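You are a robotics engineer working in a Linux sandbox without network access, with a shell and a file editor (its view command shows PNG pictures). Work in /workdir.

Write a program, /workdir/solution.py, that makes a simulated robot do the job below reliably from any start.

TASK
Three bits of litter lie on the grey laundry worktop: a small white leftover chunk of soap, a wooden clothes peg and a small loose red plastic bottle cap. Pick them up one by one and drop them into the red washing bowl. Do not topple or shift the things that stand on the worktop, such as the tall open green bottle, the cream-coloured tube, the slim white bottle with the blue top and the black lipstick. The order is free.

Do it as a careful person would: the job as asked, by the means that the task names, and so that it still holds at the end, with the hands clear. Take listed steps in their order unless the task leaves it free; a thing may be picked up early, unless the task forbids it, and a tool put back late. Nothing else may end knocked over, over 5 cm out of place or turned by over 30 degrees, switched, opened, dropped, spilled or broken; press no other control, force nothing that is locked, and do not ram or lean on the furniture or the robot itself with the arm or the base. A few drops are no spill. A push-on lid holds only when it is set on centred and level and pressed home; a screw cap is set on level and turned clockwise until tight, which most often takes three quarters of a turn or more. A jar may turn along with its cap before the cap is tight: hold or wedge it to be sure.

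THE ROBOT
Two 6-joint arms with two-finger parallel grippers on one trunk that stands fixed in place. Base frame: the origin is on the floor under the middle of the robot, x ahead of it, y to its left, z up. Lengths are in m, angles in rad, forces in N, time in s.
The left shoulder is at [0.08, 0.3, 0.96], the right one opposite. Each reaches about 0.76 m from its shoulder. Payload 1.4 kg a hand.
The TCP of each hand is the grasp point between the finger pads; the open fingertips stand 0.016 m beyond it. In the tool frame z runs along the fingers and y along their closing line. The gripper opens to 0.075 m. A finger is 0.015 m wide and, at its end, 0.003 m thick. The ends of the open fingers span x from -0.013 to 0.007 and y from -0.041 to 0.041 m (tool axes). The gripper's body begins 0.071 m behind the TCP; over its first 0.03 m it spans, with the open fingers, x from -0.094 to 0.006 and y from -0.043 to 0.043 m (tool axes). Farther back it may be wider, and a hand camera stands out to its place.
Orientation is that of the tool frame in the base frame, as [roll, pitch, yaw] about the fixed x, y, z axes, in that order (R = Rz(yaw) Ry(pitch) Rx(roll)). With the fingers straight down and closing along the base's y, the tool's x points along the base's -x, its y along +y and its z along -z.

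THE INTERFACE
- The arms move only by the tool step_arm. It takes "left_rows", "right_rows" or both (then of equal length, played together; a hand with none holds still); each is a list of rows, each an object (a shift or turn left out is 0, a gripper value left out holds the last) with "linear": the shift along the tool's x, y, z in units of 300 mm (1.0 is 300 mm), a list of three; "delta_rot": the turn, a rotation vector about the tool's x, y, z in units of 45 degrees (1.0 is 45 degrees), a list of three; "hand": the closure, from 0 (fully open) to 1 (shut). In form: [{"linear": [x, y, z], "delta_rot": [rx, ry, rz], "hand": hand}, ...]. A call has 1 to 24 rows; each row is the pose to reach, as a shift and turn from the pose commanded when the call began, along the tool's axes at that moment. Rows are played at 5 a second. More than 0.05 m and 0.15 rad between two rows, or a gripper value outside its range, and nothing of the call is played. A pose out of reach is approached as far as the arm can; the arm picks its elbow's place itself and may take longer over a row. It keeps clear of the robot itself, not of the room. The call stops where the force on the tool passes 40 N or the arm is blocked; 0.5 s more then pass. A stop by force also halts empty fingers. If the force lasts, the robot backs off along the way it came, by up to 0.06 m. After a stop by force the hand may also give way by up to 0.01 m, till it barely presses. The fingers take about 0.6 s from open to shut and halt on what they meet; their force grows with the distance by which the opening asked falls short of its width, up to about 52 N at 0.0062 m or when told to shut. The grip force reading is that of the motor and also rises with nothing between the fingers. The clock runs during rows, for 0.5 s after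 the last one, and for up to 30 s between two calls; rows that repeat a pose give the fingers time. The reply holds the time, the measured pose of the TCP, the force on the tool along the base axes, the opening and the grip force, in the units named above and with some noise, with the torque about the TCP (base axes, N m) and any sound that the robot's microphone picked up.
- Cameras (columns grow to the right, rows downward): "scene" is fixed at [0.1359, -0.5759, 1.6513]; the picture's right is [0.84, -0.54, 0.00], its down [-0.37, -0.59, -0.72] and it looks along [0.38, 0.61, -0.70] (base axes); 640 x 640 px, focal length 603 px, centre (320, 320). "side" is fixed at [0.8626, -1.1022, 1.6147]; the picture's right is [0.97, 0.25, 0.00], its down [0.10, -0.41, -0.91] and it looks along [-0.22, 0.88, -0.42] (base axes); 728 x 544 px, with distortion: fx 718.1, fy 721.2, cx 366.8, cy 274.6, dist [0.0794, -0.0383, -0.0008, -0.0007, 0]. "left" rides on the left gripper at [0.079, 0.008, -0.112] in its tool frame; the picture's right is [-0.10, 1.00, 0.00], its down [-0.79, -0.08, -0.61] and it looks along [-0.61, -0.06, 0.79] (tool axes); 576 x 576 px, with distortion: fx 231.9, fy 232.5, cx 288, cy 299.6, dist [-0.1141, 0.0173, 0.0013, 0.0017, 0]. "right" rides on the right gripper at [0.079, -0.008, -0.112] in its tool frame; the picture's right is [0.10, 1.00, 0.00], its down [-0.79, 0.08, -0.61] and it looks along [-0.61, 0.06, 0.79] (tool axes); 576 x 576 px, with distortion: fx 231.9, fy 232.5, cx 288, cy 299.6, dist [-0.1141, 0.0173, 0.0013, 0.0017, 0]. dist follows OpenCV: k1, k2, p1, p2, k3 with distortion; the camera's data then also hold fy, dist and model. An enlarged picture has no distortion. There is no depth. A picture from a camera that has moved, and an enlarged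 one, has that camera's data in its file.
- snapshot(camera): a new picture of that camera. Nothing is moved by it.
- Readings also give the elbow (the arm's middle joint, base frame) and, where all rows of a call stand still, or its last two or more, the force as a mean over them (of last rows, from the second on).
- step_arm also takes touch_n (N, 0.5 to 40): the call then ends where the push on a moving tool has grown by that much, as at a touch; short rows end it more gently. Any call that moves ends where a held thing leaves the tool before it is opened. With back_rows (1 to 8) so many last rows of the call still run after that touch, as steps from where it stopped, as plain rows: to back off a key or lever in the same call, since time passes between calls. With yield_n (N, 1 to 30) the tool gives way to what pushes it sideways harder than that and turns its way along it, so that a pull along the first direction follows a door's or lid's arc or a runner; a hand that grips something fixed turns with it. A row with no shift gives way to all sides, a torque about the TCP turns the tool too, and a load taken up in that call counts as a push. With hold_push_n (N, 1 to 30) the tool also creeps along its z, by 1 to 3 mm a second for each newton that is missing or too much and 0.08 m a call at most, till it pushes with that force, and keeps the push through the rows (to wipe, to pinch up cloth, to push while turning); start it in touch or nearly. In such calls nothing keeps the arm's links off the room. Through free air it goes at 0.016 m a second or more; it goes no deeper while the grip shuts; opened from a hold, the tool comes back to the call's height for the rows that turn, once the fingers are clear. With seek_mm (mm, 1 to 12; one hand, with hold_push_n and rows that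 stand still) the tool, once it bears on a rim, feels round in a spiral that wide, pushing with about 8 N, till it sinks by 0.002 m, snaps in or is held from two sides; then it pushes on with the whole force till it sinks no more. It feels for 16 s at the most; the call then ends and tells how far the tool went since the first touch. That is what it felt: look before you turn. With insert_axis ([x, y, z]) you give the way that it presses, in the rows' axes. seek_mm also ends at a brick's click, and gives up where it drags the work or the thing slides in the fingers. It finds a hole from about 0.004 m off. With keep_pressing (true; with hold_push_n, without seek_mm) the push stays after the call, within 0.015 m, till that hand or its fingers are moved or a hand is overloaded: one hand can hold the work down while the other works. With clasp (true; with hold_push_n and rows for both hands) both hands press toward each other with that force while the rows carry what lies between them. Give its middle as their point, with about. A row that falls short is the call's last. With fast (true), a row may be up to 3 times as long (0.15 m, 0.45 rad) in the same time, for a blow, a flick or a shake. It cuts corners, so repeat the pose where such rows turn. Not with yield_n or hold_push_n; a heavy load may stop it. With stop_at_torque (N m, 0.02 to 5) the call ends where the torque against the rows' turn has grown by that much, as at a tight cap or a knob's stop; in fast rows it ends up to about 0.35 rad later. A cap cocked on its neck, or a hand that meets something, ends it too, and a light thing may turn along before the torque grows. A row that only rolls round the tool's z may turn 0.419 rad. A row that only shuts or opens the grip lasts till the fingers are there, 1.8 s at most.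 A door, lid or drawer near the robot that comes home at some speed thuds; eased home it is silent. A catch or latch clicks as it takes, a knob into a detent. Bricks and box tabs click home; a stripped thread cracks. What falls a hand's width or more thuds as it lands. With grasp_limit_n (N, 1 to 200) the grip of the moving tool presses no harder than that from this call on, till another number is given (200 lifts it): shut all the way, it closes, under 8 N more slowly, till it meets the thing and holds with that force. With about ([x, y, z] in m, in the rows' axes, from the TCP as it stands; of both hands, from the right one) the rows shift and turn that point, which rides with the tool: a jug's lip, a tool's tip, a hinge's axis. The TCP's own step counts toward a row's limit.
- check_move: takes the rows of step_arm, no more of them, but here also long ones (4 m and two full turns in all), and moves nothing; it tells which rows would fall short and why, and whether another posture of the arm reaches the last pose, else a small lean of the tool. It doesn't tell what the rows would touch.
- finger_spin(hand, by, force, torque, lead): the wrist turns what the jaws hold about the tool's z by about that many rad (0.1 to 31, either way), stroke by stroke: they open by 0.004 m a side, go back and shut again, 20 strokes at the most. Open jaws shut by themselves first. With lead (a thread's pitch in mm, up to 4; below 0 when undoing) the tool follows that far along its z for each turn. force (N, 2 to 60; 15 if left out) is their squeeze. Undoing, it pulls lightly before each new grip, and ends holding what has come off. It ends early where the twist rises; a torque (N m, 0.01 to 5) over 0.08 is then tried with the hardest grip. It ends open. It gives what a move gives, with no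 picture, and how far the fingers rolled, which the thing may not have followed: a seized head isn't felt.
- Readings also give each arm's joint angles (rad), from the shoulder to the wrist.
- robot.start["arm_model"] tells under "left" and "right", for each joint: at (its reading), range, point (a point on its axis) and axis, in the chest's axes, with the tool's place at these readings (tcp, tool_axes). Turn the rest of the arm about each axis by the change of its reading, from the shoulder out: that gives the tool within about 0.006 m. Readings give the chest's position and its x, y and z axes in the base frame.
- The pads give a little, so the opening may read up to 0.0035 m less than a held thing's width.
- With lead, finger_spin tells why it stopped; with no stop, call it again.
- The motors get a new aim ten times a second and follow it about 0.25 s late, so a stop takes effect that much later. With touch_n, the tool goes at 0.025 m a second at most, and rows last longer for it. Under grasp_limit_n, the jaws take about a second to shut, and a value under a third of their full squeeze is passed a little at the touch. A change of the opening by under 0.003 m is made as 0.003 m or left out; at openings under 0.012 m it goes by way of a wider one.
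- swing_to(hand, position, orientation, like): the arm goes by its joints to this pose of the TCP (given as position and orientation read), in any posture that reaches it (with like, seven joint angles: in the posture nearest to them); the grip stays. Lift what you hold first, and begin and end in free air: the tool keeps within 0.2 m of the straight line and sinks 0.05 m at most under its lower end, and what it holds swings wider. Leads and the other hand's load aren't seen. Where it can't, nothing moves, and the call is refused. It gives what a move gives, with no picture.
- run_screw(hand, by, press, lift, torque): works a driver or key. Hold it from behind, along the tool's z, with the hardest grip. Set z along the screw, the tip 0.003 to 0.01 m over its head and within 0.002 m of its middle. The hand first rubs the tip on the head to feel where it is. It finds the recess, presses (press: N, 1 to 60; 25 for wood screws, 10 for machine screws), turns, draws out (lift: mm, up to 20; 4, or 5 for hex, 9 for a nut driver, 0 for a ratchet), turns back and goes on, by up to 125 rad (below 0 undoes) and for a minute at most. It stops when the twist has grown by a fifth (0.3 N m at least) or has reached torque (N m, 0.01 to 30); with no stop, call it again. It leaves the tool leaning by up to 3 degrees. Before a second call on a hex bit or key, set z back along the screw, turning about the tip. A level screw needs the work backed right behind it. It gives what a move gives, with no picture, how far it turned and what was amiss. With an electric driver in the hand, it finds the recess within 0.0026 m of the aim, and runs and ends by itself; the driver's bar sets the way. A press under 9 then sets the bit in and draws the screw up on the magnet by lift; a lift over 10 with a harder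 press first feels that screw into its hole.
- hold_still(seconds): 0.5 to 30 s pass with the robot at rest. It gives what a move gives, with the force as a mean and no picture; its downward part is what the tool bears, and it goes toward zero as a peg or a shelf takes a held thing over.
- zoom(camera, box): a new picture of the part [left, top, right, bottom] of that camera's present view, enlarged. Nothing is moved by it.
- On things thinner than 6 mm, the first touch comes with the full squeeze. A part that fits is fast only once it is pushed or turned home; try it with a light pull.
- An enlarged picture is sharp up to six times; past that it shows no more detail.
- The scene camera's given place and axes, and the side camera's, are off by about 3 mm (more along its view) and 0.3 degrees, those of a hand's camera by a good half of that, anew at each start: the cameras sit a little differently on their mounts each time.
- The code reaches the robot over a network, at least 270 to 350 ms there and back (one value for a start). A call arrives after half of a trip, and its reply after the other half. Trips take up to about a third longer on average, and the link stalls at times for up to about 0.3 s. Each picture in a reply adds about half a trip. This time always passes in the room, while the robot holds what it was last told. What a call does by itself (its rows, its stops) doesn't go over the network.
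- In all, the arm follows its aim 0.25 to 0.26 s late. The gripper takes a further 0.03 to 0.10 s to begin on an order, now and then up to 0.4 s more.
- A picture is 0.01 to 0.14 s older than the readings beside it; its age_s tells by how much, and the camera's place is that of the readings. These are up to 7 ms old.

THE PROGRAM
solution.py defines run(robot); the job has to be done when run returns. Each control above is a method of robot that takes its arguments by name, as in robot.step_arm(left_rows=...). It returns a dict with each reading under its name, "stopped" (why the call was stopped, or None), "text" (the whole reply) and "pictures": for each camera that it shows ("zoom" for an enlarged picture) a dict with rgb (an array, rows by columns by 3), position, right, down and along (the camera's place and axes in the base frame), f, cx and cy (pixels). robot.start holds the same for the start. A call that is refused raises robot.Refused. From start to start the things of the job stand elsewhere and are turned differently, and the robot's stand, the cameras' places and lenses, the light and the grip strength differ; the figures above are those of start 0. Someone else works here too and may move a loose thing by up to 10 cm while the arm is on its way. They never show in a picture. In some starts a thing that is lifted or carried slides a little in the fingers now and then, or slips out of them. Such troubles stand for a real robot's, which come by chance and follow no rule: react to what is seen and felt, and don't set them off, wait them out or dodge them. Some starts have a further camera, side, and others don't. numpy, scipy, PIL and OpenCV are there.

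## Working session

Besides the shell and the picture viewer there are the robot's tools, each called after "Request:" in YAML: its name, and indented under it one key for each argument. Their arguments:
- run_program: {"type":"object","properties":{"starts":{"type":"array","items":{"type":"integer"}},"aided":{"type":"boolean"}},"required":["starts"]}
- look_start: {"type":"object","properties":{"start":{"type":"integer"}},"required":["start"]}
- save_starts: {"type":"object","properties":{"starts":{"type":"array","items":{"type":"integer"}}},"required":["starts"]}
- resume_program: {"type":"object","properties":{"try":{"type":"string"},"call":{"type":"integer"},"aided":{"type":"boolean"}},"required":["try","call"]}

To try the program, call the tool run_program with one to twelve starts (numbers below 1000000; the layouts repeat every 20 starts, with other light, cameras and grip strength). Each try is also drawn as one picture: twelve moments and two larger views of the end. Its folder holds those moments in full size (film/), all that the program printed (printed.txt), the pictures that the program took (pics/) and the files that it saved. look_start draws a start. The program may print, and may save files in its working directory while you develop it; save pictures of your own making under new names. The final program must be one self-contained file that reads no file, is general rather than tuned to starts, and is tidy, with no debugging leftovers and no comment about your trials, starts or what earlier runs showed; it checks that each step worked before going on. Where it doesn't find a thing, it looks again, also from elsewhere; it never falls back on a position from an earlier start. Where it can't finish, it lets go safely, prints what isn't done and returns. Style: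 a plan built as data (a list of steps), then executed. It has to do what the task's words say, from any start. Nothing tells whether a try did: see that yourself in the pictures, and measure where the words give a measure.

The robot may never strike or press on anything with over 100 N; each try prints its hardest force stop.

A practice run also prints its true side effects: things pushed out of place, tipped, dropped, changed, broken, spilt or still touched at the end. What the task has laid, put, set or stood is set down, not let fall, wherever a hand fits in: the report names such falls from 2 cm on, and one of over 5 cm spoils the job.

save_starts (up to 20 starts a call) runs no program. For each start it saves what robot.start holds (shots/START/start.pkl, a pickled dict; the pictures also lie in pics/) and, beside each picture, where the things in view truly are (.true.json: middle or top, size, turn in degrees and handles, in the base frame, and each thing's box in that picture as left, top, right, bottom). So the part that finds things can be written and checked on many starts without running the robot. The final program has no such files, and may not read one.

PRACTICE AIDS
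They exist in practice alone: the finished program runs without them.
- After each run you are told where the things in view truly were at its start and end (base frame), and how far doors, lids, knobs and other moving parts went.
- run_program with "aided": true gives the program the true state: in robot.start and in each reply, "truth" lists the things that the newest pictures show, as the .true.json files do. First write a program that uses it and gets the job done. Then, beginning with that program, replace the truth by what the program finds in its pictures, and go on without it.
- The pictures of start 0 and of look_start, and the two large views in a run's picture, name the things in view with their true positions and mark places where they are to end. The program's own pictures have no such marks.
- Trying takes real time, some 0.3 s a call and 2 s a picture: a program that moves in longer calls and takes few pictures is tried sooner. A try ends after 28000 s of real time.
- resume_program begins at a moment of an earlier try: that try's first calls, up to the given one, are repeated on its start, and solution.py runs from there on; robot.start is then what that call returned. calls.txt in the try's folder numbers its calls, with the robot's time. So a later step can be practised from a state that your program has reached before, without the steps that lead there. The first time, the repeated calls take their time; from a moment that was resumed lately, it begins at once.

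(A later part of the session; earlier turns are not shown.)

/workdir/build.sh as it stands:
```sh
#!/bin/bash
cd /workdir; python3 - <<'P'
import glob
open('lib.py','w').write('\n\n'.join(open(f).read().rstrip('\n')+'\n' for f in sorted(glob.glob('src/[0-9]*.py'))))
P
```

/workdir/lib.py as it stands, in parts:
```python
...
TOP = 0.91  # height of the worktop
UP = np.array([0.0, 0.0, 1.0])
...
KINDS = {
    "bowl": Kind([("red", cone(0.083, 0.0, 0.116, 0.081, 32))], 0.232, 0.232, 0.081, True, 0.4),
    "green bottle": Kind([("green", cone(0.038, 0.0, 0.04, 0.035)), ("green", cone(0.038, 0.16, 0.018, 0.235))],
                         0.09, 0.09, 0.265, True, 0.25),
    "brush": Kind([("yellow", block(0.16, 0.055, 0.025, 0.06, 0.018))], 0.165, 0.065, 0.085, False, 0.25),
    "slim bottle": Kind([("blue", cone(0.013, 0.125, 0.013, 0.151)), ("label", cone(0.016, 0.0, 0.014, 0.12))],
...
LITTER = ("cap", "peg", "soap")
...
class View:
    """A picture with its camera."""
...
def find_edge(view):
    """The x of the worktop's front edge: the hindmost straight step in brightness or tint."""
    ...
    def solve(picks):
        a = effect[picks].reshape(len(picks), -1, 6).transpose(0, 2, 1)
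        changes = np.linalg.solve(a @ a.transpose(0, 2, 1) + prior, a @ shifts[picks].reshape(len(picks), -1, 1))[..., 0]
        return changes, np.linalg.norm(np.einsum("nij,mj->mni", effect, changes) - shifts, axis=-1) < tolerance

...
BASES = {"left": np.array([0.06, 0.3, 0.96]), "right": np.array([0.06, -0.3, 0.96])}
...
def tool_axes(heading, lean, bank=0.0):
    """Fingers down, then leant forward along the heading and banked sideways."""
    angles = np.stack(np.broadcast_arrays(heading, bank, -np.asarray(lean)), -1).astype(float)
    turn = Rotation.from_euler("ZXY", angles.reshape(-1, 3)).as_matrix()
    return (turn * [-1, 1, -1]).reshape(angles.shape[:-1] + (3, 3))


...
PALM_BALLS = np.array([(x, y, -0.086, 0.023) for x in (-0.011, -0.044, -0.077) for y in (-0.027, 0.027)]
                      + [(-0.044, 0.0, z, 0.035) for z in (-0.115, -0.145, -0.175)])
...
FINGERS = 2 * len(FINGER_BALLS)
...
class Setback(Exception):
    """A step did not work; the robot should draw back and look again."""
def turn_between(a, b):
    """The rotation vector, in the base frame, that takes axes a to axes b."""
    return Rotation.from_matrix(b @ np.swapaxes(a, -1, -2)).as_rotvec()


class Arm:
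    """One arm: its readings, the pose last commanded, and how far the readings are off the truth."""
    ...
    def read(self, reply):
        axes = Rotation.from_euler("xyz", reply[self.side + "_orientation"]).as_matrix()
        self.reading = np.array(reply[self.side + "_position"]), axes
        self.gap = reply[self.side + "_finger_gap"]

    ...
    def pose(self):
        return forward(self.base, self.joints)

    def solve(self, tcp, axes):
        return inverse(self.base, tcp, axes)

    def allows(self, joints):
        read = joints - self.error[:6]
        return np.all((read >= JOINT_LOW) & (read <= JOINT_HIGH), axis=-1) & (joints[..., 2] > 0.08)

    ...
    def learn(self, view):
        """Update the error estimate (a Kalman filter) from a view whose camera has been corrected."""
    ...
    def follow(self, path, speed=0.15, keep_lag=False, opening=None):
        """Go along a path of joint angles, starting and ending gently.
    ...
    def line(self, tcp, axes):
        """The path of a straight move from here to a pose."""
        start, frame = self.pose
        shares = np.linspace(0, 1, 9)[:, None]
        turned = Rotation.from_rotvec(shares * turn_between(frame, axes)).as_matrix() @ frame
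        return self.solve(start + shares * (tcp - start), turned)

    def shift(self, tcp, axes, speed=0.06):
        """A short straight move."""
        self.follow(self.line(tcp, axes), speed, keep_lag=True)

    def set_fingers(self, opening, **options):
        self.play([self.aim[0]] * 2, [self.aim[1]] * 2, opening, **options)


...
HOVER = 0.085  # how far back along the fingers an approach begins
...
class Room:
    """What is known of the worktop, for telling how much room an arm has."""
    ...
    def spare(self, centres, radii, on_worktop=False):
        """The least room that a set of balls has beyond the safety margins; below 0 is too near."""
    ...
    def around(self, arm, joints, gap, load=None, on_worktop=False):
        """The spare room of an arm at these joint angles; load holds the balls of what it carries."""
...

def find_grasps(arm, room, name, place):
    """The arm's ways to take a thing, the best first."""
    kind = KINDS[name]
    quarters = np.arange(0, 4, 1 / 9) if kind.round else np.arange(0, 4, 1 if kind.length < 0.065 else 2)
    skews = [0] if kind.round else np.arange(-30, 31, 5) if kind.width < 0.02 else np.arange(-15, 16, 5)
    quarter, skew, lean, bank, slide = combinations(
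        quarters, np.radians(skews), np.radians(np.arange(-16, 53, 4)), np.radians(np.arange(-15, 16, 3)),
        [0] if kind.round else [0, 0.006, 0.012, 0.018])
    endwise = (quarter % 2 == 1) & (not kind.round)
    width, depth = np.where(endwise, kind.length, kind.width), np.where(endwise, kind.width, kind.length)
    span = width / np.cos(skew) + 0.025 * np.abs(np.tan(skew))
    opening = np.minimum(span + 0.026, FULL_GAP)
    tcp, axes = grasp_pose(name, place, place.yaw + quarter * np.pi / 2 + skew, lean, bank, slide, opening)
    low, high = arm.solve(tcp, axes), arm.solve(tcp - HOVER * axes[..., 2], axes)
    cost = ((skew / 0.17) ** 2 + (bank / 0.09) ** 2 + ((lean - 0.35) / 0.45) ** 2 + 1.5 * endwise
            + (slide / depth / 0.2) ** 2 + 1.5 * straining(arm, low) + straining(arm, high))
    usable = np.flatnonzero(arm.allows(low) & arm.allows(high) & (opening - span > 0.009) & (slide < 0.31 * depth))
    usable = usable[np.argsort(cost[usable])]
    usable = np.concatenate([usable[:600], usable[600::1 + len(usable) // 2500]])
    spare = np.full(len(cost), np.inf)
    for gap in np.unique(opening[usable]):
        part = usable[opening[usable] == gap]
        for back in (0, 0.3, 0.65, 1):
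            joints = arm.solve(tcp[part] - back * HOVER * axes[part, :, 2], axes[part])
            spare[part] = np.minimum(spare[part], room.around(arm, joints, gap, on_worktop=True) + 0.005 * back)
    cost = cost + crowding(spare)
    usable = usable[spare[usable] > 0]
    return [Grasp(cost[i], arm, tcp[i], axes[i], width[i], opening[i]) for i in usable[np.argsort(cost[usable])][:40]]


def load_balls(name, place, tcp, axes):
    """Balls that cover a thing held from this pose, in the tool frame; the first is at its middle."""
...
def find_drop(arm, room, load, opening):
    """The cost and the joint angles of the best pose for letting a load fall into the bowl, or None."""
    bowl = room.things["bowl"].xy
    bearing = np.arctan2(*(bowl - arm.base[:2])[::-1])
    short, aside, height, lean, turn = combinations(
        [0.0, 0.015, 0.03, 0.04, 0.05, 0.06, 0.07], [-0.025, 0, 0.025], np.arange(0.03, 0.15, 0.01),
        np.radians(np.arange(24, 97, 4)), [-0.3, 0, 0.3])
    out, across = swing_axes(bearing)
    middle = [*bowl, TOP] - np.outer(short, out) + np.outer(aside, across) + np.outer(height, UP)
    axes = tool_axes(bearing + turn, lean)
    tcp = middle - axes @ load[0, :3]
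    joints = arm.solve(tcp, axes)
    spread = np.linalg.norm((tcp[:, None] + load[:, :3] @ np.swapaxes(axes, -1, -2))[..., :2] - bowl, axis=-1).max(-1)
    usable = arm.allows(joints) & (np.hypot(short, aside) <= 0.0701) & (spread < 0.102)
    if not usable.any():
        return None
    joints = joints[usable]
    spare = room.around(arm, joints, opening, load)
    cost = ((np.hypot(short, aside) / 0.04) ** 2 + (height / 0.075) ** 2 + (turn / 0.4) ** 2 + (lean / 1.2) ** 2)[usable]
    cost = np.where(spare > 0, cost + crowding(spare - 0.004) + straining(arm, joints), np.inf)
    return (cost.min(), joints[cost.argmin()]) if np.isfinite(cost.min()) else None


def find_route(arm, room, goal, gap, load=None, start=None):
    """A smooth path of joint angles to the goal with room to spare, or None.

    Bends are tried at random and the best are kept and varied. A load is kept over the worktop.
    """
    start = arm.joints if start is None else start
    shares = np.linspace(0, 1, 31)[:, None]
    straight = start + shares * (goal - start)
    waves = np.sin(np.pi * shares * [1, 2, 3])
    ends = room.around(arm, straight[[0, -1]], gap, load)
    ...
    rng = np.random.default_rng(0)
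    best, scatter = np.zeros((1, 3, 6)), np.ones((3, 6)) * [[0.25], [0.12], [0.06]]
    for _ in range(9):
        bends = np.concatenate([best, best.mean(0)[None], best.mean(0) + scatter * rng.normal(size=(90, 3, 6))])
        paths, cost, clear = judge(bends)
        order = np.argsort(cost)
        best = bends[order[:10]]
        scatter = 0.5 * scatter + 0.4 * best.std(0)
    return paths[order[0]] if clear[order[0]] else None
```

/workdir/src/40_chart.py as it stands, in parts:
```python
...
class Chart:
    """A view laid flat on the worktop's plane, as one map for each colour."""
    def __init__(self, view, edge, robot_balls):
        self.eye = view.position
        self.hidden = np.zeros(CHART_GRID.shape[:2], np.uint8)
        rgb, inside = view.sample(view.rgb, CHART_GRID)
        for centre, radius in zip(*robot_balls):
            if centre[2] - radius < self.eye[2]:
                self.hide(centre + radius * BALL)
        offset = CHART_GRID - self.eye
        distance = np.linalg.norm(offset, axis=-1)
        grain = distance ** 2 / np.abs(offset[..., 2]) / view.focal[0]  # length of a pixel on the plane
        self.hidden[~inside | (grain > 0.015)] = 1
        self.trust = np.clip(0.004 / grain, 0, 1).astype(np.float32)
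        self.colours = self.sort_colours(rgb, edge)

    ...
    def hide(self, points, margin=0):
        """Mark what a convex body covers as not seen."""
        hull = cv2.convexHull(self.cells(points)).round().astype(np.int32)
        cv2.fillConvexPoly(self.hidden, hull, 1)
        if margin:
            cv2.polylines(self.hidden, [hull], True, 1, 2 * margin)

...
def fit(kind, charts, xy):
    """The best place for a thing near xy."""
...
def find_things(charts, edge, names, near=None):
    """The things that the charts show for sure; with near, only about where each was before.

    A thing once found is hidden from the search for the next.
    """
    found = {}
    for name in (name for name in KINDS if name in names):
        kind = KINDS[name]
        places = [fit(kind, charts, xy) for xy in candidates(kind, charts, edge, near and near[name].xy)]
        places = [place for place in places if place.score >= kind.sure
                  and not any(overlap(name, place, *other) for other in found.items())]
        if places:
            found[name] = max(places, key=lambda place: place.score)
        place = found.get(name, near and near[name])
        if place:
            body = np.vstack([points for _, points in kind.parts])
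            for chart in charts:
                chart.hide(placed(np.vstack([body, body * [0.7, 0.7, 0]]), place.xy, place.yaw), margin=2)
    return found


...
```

```bash
cd /workdir; python3 - <<'E'
p='src/40_chart.py'; s=open(p).read()
s=s.replace("        self.trust = np.clip(","        self.unseen = self.hidden.copy()\n        self.trust = np.clip(")
s=s.replace("    found = {}\n","    found = {}\n    for chart in charts:\n        chart.hidden = chart.unseen.copy()\n")
open(p,'w').write(s)
p='src/70_plan.py'; s=open(p).read()
s=s.replace('''def find_grasps(arm, room, name, place):
    """The arm's ways to take a thing, the best first."""''','''def find_grasps(arm, room, name, place, like=None):
    """The arm's ways to take a thing, the best first; with like, those turned about as these axes are."""''')
s=s.replace("    usable = np.flatnonzero(arm.allows(low)","    if like is not None:\n        cost = cost + np.minimum((3 - np.sum(axes * like, axis=(1, 2))) / 0.2 ** 2, 3)\n    usable = np.flatnonzero(arm.allows(low)")
s=s.replace("np.arange(24, 97, 4)","np.arange(24, 89, 4)")
s=s.replace("with room to spare, or None.","and whether it has room to spare.").replace("    return paths[order[0]] if clear[order[0]] else None","    return paths[order[0]], clear[order[0]]")
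open(p,'w').write(s)
E
cat > src/80_job.py <<'E'
# --------------------------------------------------------------------------- the job

GRIP_FORCE = 20.0
ATTEMPTS = 6
# Poses of the left hand, as TCP, heading and lean; the right hand's are their mirror images.
PARKED = ((0.19, 0.50, 0.95), 1.0, 0.0)
LOOKOUTS = (((0.45, 0.20, 1.16), -0.15, 0.63), ((0.45, 0.04, 1.15), -0.45, 0.63), ((0.47, 0.36, 1.15), 0.0, 0.6))


class Job:
    """What the robot knows, and the steps of the plan. A step raises Setback if it did not work."""

    def __init__(self, robot):
        self.robot = robot
        self.arms = [Arm(robot, side) for side in BASES]
        self.fixed_cameras = [name for name in ("scene", "side") if name in robot.start["pictures"]]
        self.edge = find_edge(View(robot.start["pictures"]["scene"]))
        self.side_pose = None  # the side camera's, once matched to the scene camera
        self.references = []  # views of the bare worktop to match the hands' pictures to
        self.charts = []  # of the present survey
        self.things = {}
        self.parked = set()
        self.calibrated = set()
        self.grasp = self.load = None
        self.released = set()

    # ---- looking

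    def fixed_views(self):
        views = [View(self.robot.snapshot(camera=name)["pictures"][name]) for name in self.fixed_cameras]
        for view in views[1:]:
            if self.side_pose:
                view.position, view.axes = self.side_pose
            elif register(view, views[0], self.edge, (0.008, 0.006)):
                self.side_pose = view.position, view.axes
        return views

    def chart(self, view, carrier=None):
        """The view as a chart, less what the arms hide."""
        centres, radii = [], []
        for arm in self.arms:
            balls, sizes = arm.balls()
            count = FINGERS + len(PALM_BALLS) if arm is carrier else len(sizes)
            centres.extend(balls[:count])
            radii.extend(sizes[:count] + (0.001 if arm is carrier else 0.018))
        return Chart(view, self.edge, (centres, radii))

    def hand_view(self, arm):
        """A picture of the hand's camera, from which the arm learns where it truly is."""
        view = arm.view()
        doubt = (0.03, 0.007) if arm in self.calibrated else (0.06, 0.012)
        if any(register(view, reference, self.edge, doubt) for reference in self.references):
            arm.learn(view)
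            self.calibrated.add(arm)
        return view

    def survey(self):
        """With both arms out of the way, find all things anew."""
        for arm in self.arms:
            self.park(arm)
        self.references = self.fixed_views()
        self.edge = find_edge(self.references[0])
        self.charts = [self.chart(view) for view in self.references]
        self.take_stock()

    def look_from(self, arm, lookout):
        """Add a view of the hand's camera to the survey."""
        self.travel(arm, self.posture(arm, lookout))
        self.charts.append(self.chart(self.hand_view(arm), arm))

    def take_stock(self):
        standing = {name: place for name, place in self.things.items() if name not in LITTER}
        self.things = {**standing, **find_things(self.charts, self.edge, KINDS)}

    def glance(self, arm, held=None):
        """See whether anything has been moved; returns the hand's chart."""
        charts = [self.chart(self.hand_view(arm), arm)] + [self.chart(view) for view in self.fixed_views()]
        self.things.update(find_things(charts, self.edge, set(self.things) - {held}, near=self.things))
        return charts[0]

    def sight(self, name, chart):
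        """Measure a bit of litter in a chart of the hand that is about to take it."""
        chart.hidden = chart.unseen.copy()
        place = fit(KINDS[name], [chart], self.things[name].xy)
        if place.score < 0.8 * KINDS[name].sure:
            raise Setback(f"the {name} is not where it was")
        self.things[name] = place

    # ---- moving

    def room(self, without=None):
        return Room(self.edge, self.things, without)

    @staticmethod
    def posture(arm, pose):
        tcp, heading, lean = pose
        return arm.solve(np.multiply(tcp, [1, arm.sign, 1]), tool_axes(arm.sign * heading, lean))

    def travel(self, arm, goal, opening=None):
        path, clear = find_route(arm, self.room(), goal, max(opening or 0, arm.gap))
        if not clear:
            raise Setback("there is no free way for the arm")
        self.parked.discard(arm)
        arm.follow(path, opening=opening)

    def park(self, arm):
        if arm not in self.parked:
            arm.follow(find_route(arm, self.room(), self.posture(arm, PARKED), arm.gap)[0], speed=0.2)
            self.parked.add(arm)

    def back_off(self, arm):
        """Draw the fingers back along themselves, if they are down among the things."""
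        tcp, axes = arm.pose
        missing = HOVER - (tcp[2] - TOP - 0.016) / max(-axes[2, 2], 0.3)
        if missing > 0.01 and tcp[0] > self.edge - 0.04:
            arm.shift(tcp - missing * axes[:, 2], axes)

    @staticmethod
    def settle(arm, tcp, axes, tolerance, tries=3):
        """Correct for the joints' friction; returns what is left of the way to the pose."""
        for _ in range(tries):
            miss = tcp - arm.pose[0]
            if np.all(np.abs(miss) <= tolerance) or np.linalg.norm(miss) > 0.02:
                break
            arm.shift(tcp, axes)
        return tcp - arm.pose[0]

    def check_hold(self, name):
        if self.grasp.arm.gap < 0.004:
            raise Setback(f"the {name} has slipped out of the fingers")

    # ---- steps

    def clear_the_view(self):
        """Draw both hands straight back from the worktop."""
        for arm in self.arms:
            tcp, axes = arm.pose
            arm.shift(np.array([min(tcp[0], 0.27), tcp[1], tcp[2] + 0.01]), axes, speed=0.12)
        self.survey()

    def locate(self, name):
        """Make sure of the bowl and of this bit of litter, if need be from several places."""
        for lookout in LOOKOUTS:
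            if name in self.things and "bowl" in self.things and len(self.calibrated) == len(self.arms):
                return
            for arm in self.arms:
                self.look_from(arm, lookout)
                self.park(arm)
            self.take_stock()
        for wanted in ("bowl", name):
            if wanted not in self.things:
                raise Setback(f"the {wanted} is not to be seen")

    def choose(self, name):
        """Choose the arm and its grasp; an arm that also reaches the bowl goes first."""
        options = []
        for arm in self.arms:
            for grasp in find_grasps(arm, self.room(name), name, self.things[name])[:1]:
                load = load_balls(name, self.things[name], grasp.tcp, grasp.axes)
                drop = find_drop(arm, self.room(name), load, grasp.opening)
                options.append((grasp.cost + (0.7 * drop[0] if drop else 30), grasp))
        if not options:
            raise Setback(f"neither hand has room to take the {name}")
        self.grasp = min(options, key=lambda option: option[0])[1]

    def approach(self, name):
        """Bring the fingers over the thing, following it if it has been moved."""
        arm = self.grasp.arm
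        for _ in range(4):
            _, _, tcp, axes, _, opening = self.grasp
            self.travel(arm, arm.solve(tcp - HOVER * axes[:, 2], axes), opening)
            self.sight(name, self.glance(arm))
            grasps = find_grasps(arm, self.room(name), name, self.things[name], like=axes)
            if not grasps:
                raise Setback(f"the hand has no room to take the {name}")
            self.grasp = grasps[0]
            if np.linalg.norm(self.grasp.tcp - tcp) < 0.02 and np.linalg.norm(turn_between(axes, self.grasp.axes)) < 0.2:
                return
        raise Setback(f"the {name} does not lie still")

    def descend(self, name):
        """Lower the open fingers around the thing, with a last look halfway."""
        _, arm, tcp, axes, _, opening = self.grasp
        arm.follow(arm.line(tcp - 0.55 * HOVER * axes[:, 2], axes), 0.06, keep_lag=True, opening=opening)
        before = self.things[name]
        self.sight(name, self.chart(self.hand_view(arm), arm))
        moved = self.things[name].xy - before.xy
        turned = np.sin(self.things[name].yaw - before.yaw)
        if np.linalg.norm(moved) > 0.012 or abs(turned) > 0.25:
            raise Setback(f"the {name} has been moved")
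        tcp = tcp + [*moved, 0]
        self.settle(arm, tcp - 0.5 * HOVER * axes[:, 2], axes, [0.003, 0.003, 0.008], tries=2)
        arm.shift(tcp, axes, speed=0.04)
        miss = self.settle(arm, tcp, axes, [0.003, 0.003, 0.0012])
        if np.linalg.norm(miss) > 0.008:
            raise Setback(f"the fingers did not get down around the {name}")

    def grip(self, name):
        arm = self.grasp.arm
        arm.set_fingers(0.0, grasp_limit_n=GRIP_FORCE)
        if arm.gap < 0.004 or abs(arm.gap - self.grasp.width) > 0.013:
            raise Setback(f"the fingers shut to {1000 * arm.gap:.0f} mm, which is not the {name}'s width")
        self.load = load_balls(name, self.things[name], *arm.pose)

    def lift(self, name):
        """Lift as straight up as the arm's reach and the things around allow."""
        arm = self.grasp.arm
        tcp, axes = arm.pose
        for share in (0.0, 0.5, 1.0):
            way = (1 - share) * UP + share * axes[:, 2] / axes[2, 2]
            path = arm.line(tcp + 0.035 * way, axes)
            if arm.allows(path[-1]) and self.room(name).around(arm, path, arm.gap, on_worktop=True).min() > 0:
                break
        arm.follow(path, speed=0.06)
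        self.check_hold(name)

    def carry(self, name):
        """Bring the thing over the bowl, and see that the bowl is still there."""
        arm = self.grasp.arm
        self.glance(arm, held=name)
        for _ in range(3):
            bowl = self.things["bowl"].xy
            drop = find_drop(arm, self.room(name), self.load, self.grasp.opening)
            if drop is None:
                raise Setback(f"the {arm.side} hand does not reach the bowl")
            path, clear = find_route(arm, self.room(name), drop[1], arm.gap, self.load)
            if not clear:
                raise Setback("there is no free way to the bowl")
            arm.follow(path, speed=0.1)
            self.check_hold(name)
            self.glance(arm, held=name)
            if np.linalg.norm(self.things["bowl"].xy - bowl) < 0.015:
                return
        raise Setback("the bowl does not stand still")

    def release(self, name):
        arm = self.grasp.arm
        tcp, axes = arm.pose
        if np.linalg.norm((tcp + axes @ self.load[0, :3])[:2] - self.things["bowl"].xy) > 0.085:
            raise Setback(f"the {name} is not over the bowl")
        arm.set_fingers(self.grasp.opening)
        self.load = None
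        self.released.add(name)
        del self.things[name]
        if arm.gap < self.grasp.opening - 0.008:
            raise Setback("the fingers did not open")

    def confirm(self, name):
        self.survey()
        if name in self.things:
            raise Setback(f"the {name} lies on the worktop")

    def recover(self, name):
        """After a setback: set down what is still held, draw back and look again."""
        if self.grasp:
            arm = self.grasp.arm
            if self.load is not None and arm.gap >= 0.004:
                self.set_down(name)
            if arm not in self.parked:
                arm.set_fingers(self.grasp.opening)
                self.things.pop(name, None)
                self.back_off(arm)
        self.grasp = self.load = None
        self.survey()

    def set_down(self, name):
        arm = self.grasp.arm
        tcp, axes = self.grasp.tcp, self.grasp.axes
        arm.follow(find_route(arm, self.room(name), arm.solve(tcp - 0.04 * axes[:, 2], axes), arm.gap, self.load)[0], 0.1)
        arm.shift(tcp, axes, speed=0.04)


STEPS = (Job.locate, Job.choose, Job.approach, Job.descend, Job.grip, Job.lift, Job.carry, Job.release, Job.confirm)


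def run(robot):
    job = Job(robot)
    job.clear_the_view()
    plan = [(name, STEPS, 1) for name in LITTER]
    undone = {}
    while plan:
        name, steps, attempt = plan.pop(0)
        try:
            for step in steps:
                step(job, name)
            print(f"The {name} is in the bowl.")
            undone.pop(name, None)
        except Setback as setback:
            print(f"Setback with the {name}: {setback}")
            undone[name] = setback
            job.recover(name)
            if attempt < ATTEMPTS:
                plan.append((name, steps, attempt + 1))
    for name, reason in undone.items():
        print(f"Not done: the {name} is not known to be in the bowl ({reason}).")
E
cat > dev_tail.py <<'E'


# ======== development wrapper
import pickle as _pk, traceback as _tb
_core_run = run
class _Rec:
    def __init__(s, robot):
        s.r = robot; s.start = robot.start; s.Refused = robot.Refused; s.log = [('start', {}, robot.start)]
    def __getattr__(s, n):
        def call(**k):
            out = getattr(s.r, n)(**k); s.log.append((n, k, out))
            if n == 'step_arm':
                _T[0] = out['time_s']
                x = [l for l in out['text'].split('\n') if 'reach' in l or 'sound' in l or 'hear' in l or 'thud' in l]
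                if out['stopped'] or x: print('   !!', out['time_s'], out['stopped'], x)
            return out
        return call
_T = [0]
def _r(v, k=1000, n=1): return np.round(np.asarray(v) * k, n).tolist()
def _wrap(cls, name, after):
    f = getattr(cls, name)
    def g(*a, **k):
        before = after(a, None, True); out = f(*a, **k); after(a, out, before); return out
    setattr(cls, name, g)
_reg = register
def register(view, ref, edge, doubt):
    p, R = view.position, view.axes; ok = _reg(view, ref, edge, doubt)
    print('   reg', ok, 'h', _r(p[2] - TOP, n=0), 'd', _r(view.position - p), _r(turn_between(R, view.axes), 57.3)); return ok
_ft = find_things
def find_things(charts, edge, names, near=None):
    f = _ft(charts, edge, names, near)
    print('   see%s%d e%.3f' % ('~' if near else '', len(charts), edge), ' '.join('%s(%.0f,%.0f,%.0f|%.2f)' % (n[:4], *(1000 * p.xy), np.degrees(p.yaw) % 180, p.score) for n, p in f.items())); return f
_sight = Job.sight
def _s(self, name, chart):
    chart.hidden = chart.unseen.copy(); p = fit(KINDS[name], [chart], self.things[name].xy)
    print('   sight', name, _r(p.xy), _r(p.yaw, 57.3, 0), round(float(p.score), 2)); return _sight(self, name, chart)
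Job.sight = _s
_settle = Job.settle
def _st(arm, tcp, axes, tol, tries=3):
    m0 = tcp - arm.pose[0]; m = _settle(arm, tcp, axes, tol, tries); print('   settle', _r(m0), '->', _r(m), 'rot', _r(turn_between(axes, arm.pose[1]), 57.3), 'lead', _r(arm.aim[0] - arm.reading[0])); return m
Job.settle = staticmethod(_st)
def _step(f):
    def g(job, name):
        try: f(job, name)
        finally:
            if job.grasp:
                a = job.grasp.arm; p, R = a.pose
                print('%s %s t%.0f %s tcp %s lean %.0f gap %.1f' % (f.__name__, name, _T[0], a.side, _r(p, n=0), np.degrees(np.arccos(-R[2, 2])), 1000 * a.gap), 'cost %.1f' % job.grasp.cost if f.__name__ in ('choose', 'approach') else '')
    return g
STEPS = tuple(_step(f) for f in STEPS)
def run(robot):
    rec = _Rec(robot)
    try: _core_run(rec)
    except Exception: print(_tb.format_exc()); raise
    finally:
        if not hasattr(robot, 'replay'): _pk.dump(rec.log, open('log.pkl', 'wb'))
E
cat > dev.sh <<'E'
#!/bin/bash
cd /workdir; ./build.sh; cat lib.py dev_tail.py > solution.py; python3 -c "import solution"
E
chmod +x dev.sh; ./dev.sh
```

```text
(no output)
```

Request:
run_program:
  starts: [0]
  aided: true

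```text
start 0: the program ran to its end; ended at 163 s after 77 calls; force stops 0; side effects: none; picture: runs/006_start0/film.png
truly, at the start (base frame, m): bar of soap middle [0.604, -0.114, 0.918], turned -161.0 degrees; washing bowl middle [0.73, 0.058, 0.95], turned -180.0 degrees; clothes peg middle [0.555, 0.006, 0.915], turned -157.0 degrees; lid middle [0.57, 0.198, 0.924], turned 180.0 degrees; hand cream tube middle [0.535, -0.265, 0.997], turned 50.0 degrees; conditioner bottle middle [0.623, -0.245, 0.981], turned -97.0 degrees; lipstick middle [0.59, 0.358, 0.935], turned 180.0 degrees; lipstick cap middle [0.59, 0.358, 0.96], turned 180.0 degrees; washing machine start button middle [0.532, 0.424, 0.76], slid to -0.0 (shut 0.0, open 0.002); tumble dryer water tank middle [0.606, 0.261, 0.768], slid to 0.0 (shut 0.0, open 0.2); scrubbing brush middle [0.558, 0.503, 0.952], turned -90.0 degrees; tumble dryer program dial middle [0.524, 0.078, 0.776], turned to -0.0 degrees (shut 0.0, open 315.0); tumble dryer start button middle [0.532, -0.182, 0.76], slid to -0.0 (shut 0.0, open 0.002); washing machine power button middle [0.532, 0.529, 0.76], slid to -0.0 (shut 0.0, open 0.002); tumble dryer power button middle [0.532, -0.077, 0.76], slid to -0.0 (shut 0.0, open 0.002); conditioner flip lid middle [0.623, -0.245, 1.057], turned to -0.0 degrees (shut 0.0, open 150.0)
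truly, at the end (base frame, m): bar of soap middle [0.711, 0.022, 0.941], turned -91.0 degrees; washing bowl middle [0.73, 0.058, 0.95], turned 180.0 degrees; lid middle [0.733, 0.108, 0.928], turned 174.0 degrees; hand cream tube middle [0.535, -0.265, 0.997], turned 50.0 degrees; conditioner bottle middle [0.623, -0.245, 0.981], turned -97.0 degrees; lipstick middle [0.59, 0.358, 0.935], turned 180.0 degrees; scrubbing brush middle [0.558, 0.503, 0.952], turned -90.0 degrees; lipstick cap middle [0.59, 0.358, 0.96], turned 180.0 degrees
truly, parts that move: washing machine start button slides from 0 (shut) to 2 (open) mm: -0 at the start, -0 to -0 on the way, -0 at the end; tumble dryer water tank slides from 0 (shut) to 200 (open) mm: 0 at the start, 0 to 0 on the way, 0 at the end; tumble dryer program dial turns from 0 (shut) to 315 (open) degrees: -0 at the start, -0 to -0 on the way, -0 at the end; tumble dryer start button slides from 0 (shut) to 2 (open) mm: -0 at the start, -0 to -0 on the way, -0 at the end; washing machine power button slides from 0 (shut) to 2 (open) mm: -0 at the start, -0 to -0 on the way, -0 at the end; tumble dryer power button slides from 0 (shut) to 2 (open) mm: -0 at the start, -0 to -0 on the way, -0 at the end; conditioner flip lid turns from 0 (shut) to 150 (open) degrees: -0 at the start, -0 to -0 on the way, -0 at the end; washing machine program dial turns from 0 (shut) to 315 (open) degrees: -0 at the start, -0 to -0 on the way, -0 at the end
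slim(624,-238,0|0.46) tube(537,-265,168|0.46) lips(594,368,0|0.63) soap(605,-106,17|0.70)
   reg True h 75.0 d [1.1, -0.8, 1.9] [-0.5, -0.0, 0.0]
   see~3 e0.466 bowl(732,66,0|0.77) gree(737,302,0|0.32) brus(560,515,85|0.56) slim(622,-239,0|0.47) tube(536,-264,177|0.46) lips(594,370,0|0.66) soap(605,-107,19|0.67)
carry peg t106 right tcp [693.0, 48.0, 1027.0] lean 72 gap 11.2 
release peg t110 right tcp [693.0, 49.0, 1025.0] lean 72 gap 38.2 
   see2 e0.466 bowl(732,64,0|0.82) gree(734,290,0|0.38) brus(561,517,87|0.54) slim(623,-238,0|0.42) tube(537,-265,168|0.46) lips(593,370,0|0.66) soap(604,-106,21|0.66)
confirm peg t118 right tcp [191.0, -499.0, 949.0] lean 0 gap 38.2 
The peg is in the bowl.
locate soap t118 right tcp [191.0, -499.0, 949.0] lean 0 gap 38.2 
choose soap t118 right tcp [191.0, -499.0, 949.0] lean 0 gap 38.2 cost 0.3
   reg True h 146.0 d [-1.5, -0.1, -1.2] [0.3, -0.2, -0.2]
   see~3 e0.466 bowl(732,65,0|0.73) gree(734,295,0|0.36) brus(561,516,85|0.54) slim(621,-240,0|0.46) tube(535,-261,47|0.55) lips(593,370,0|0.66) soap(607,-105,19|0.63)
   sight soap [607.0, -105.0] 19.0 0.68
approach soap t127 right tcp [555.0, -125.0, 1003.0] lean 32 gap 66.2 cost 0.3
   reg True h 111.0 d [0.1, -1.6, -0.7] [0.1, -0.0, -0.2]
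   sight soap [607.0, -105.0] 17.0 0.56
   settle [2.9, 3.0, -4.0] -> [2.9, 3.0, -4.0] rot [0.6, 0.1, -0.1] lead [2.2, 1.2, -4.5]
   settle [0.1, 0.6, 0.0] -> [0.1, 0.6, 0.0] rot [-0.1, 0.2, -0.5] lead [2.3, 1.9, -4.5]
descend soap t136 right tcp [602.0, -107.0, 928.0] lean 32 gap 66.2 
grip soap t139 right tcp [605.0, -107.0, 928.0] lean 32 gap 39.4 
lift soap t141 right tcp [594.0, -111.0, 949.0] lean 31 gap 39.4 
   reg True h 95.0 d [-0.2, 0.1, -1.3] [-0.1, 0.1, -0.0]
   see~3 e0.466 bowl(731,63,0|0.73) gree(734,290,0|0.38) brus(561,516,85|0.54) slim(626,-238,0|0.49) tube(537,-265,170|0.51) lips(593,370,0|0.67)
   reg False h 71.0 d [0.0, 0.0, 0.0] [0.0, 0.0, 0.0]
   reg False h 71.0 d [0.0, 0.0, 0.0] [0.0, 0.0, 0.0]
   see~3 e0.466 bowl(732,66,0|0.75) gree(736,300,0|0.34) brus(560,515,85|0.55) slim(624,-238,0|0.48) tube(535,-260,47|0.52) lips(594,370,0|0.66)
carry soap t150 right tcp [696.0, 41.0, 1030.0] lean 76 gap 39.4 
release soap t154 right tcp [697.0, 42.0, 1030.0] lean 76 gap 65.5 
   see2 e0.466 bowl(731,64,0|0.80) gree(734,290,0|0.37) brus(561,516,85|0.54) slim(624,-238,0|0.44) tube(537,-264,168|0.46) lips(593,370,0|0.66)
confirm soap t162 right tcp [193.0, -501.0, 952.0] lean 1 gap 65.5 
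The soap is in the bowl.
```

```bash
cd /workdir; ls; wc -l src/*; cat build.sh dev.sh; cat dev_tail.py
```

```text
build.sh
cam.py
dev.sh
dev_tail.py
kin.py
lib.py
mont.py
pics
runs
shots
solution.py
src
start0
t_balls.py
t_det.py
t_feat.py
t_plan.py
t_reach.py
t_reg.py
t_reg2.py
truth.py
util.py
   15 src/10_head.py
   41 src/20_things.py
  135 src/30_views.py
  176 src/40_chart.py
   88 src/50_kin.py
  132 src/60_arm.py
  182 src/70_plan.py
  295 src/80_job.py
 1064 total
#!/bin/bash
cd /workdir; python3 - <<'P'
import glob
open('lib.py','w').write('\n\n'.join(open(f).read().rstrip('\n')+'\n' for f in sorted(glob.glob('src/[0-9]*.py'))))
P
#!/bin/bash
cd /workdir; ./build.sh; cat lib.py dev_tail.py > solution.py; python3 -c "import solution"


# ======== development wrapper
import pickle as _pk, traceback as _tb
_core_run = run
class _Rec:
    def __init__(s, robot):
        s.r = robot; s.start = robot.start; s.Refused = robot.Refused; s.log = [('start', {}, robot.start)]
    def __getattr__(s, n):
        def call(**k):
            out = getattr(s.r, n)(**k); s.log.append((n, k, out))
            if n == 'step_arm':
                _T[0] = out['time_s']
                x = [l for l in out['text'].split('\n') if 'reach' in l or 'sound' in l or 'hear' in l or 'thud' in l]
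                if out['stopped'] or x: print('   !!', out['time_s'], out['stopped'], x)
            return out
        return call
_T = [0]
def _r(v, k=1000, n=1): return np.round(np.asarray(v) * k, n).tolist()
def _wrap(cls, name, after):
    f = getattr(cls, name)
    def g(*a, **k):
        before = after(a, None, True); out = f(*a, **k); after(a, out, before); return out
    setattr(cls, name, g)
_reg = register
def register(view, ref, edge, doubt):
    p, R = view.position, view.axes; ok = _reg(view, ref, edge, doubt)
    print('   reg', ok, 'h', _r(p[2] - TOP, n=0), 'd', _r(view.position - p), _r(turn_between(R, view.axes), 57.3)); return ok
_ft = find_things
def find_things(charts, edge, names, near=None):
    f = _ft(charts, edge, names, near)
    print('   see%s%d e%.3f' % ('~' if near else '', len(charts), edge), ' '.join('%s(%.0f,%.0f,%.0f|%.2f)' % (n[:4], *(1000 * p.xy), np.degrees(p.yaw) % 180, p.score) for n, p in f.items())); return f
_sight = Job.sight
def _s(self, name, chart):
    chart.hidden = chart.unseen.copy(); p = fit(KINDS[name], [chart], self.things[name].xy)
    print('   sight', name, _r(p.xy), _r(p.yaw, 57.3, 0), round(float(p.score), 2)); return _sight(self, name, chart)
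Job.sight = _s
_settle = Job.settle
def _st(arm, tcp, axes, tol, tries=3):
    m0 = tcp - arm.pose[0]; m = _settle(arm, tcp, axes, tol, tries); print('   settle', _r(m0), '->', _r(m), 'rot', _r(turn_between(axes, arm.pose[1]), 57.3), 'lead', _r(arm.aim[0] - arm.reading[0])); return m
Job.settle = staticmethod(_st)
def _step(f):
    def g(job, name):
        try: f(job, name)
        finally:
            if job.grasp:
                a = job.grasp.arm; p, R = a.pose
                print('%s %s t%.0f %s tcp %s lean %.0f gap %.1f' % (f.__name__, name, _T[0], a.side, _r(p, n=0), np.degrees(np.arccos(-R[2, 2])), 1000 * a.gap), 'cost %.1f' % job.grasp.cost if f.__name__ in ('choose', 'approach') else '')
    return g
STEPS = tuple(_step(f) for f in STEPS)
def run(robot):
    rec = _Rec(robot)
    try: _core_run(rec)
    except Exception: print(_tb.format_exc()); raise
    finally:
        if not hasattr(robot, 'replay'): _pk.dump(rec.log, open('log.pkl', 'wb'))
```

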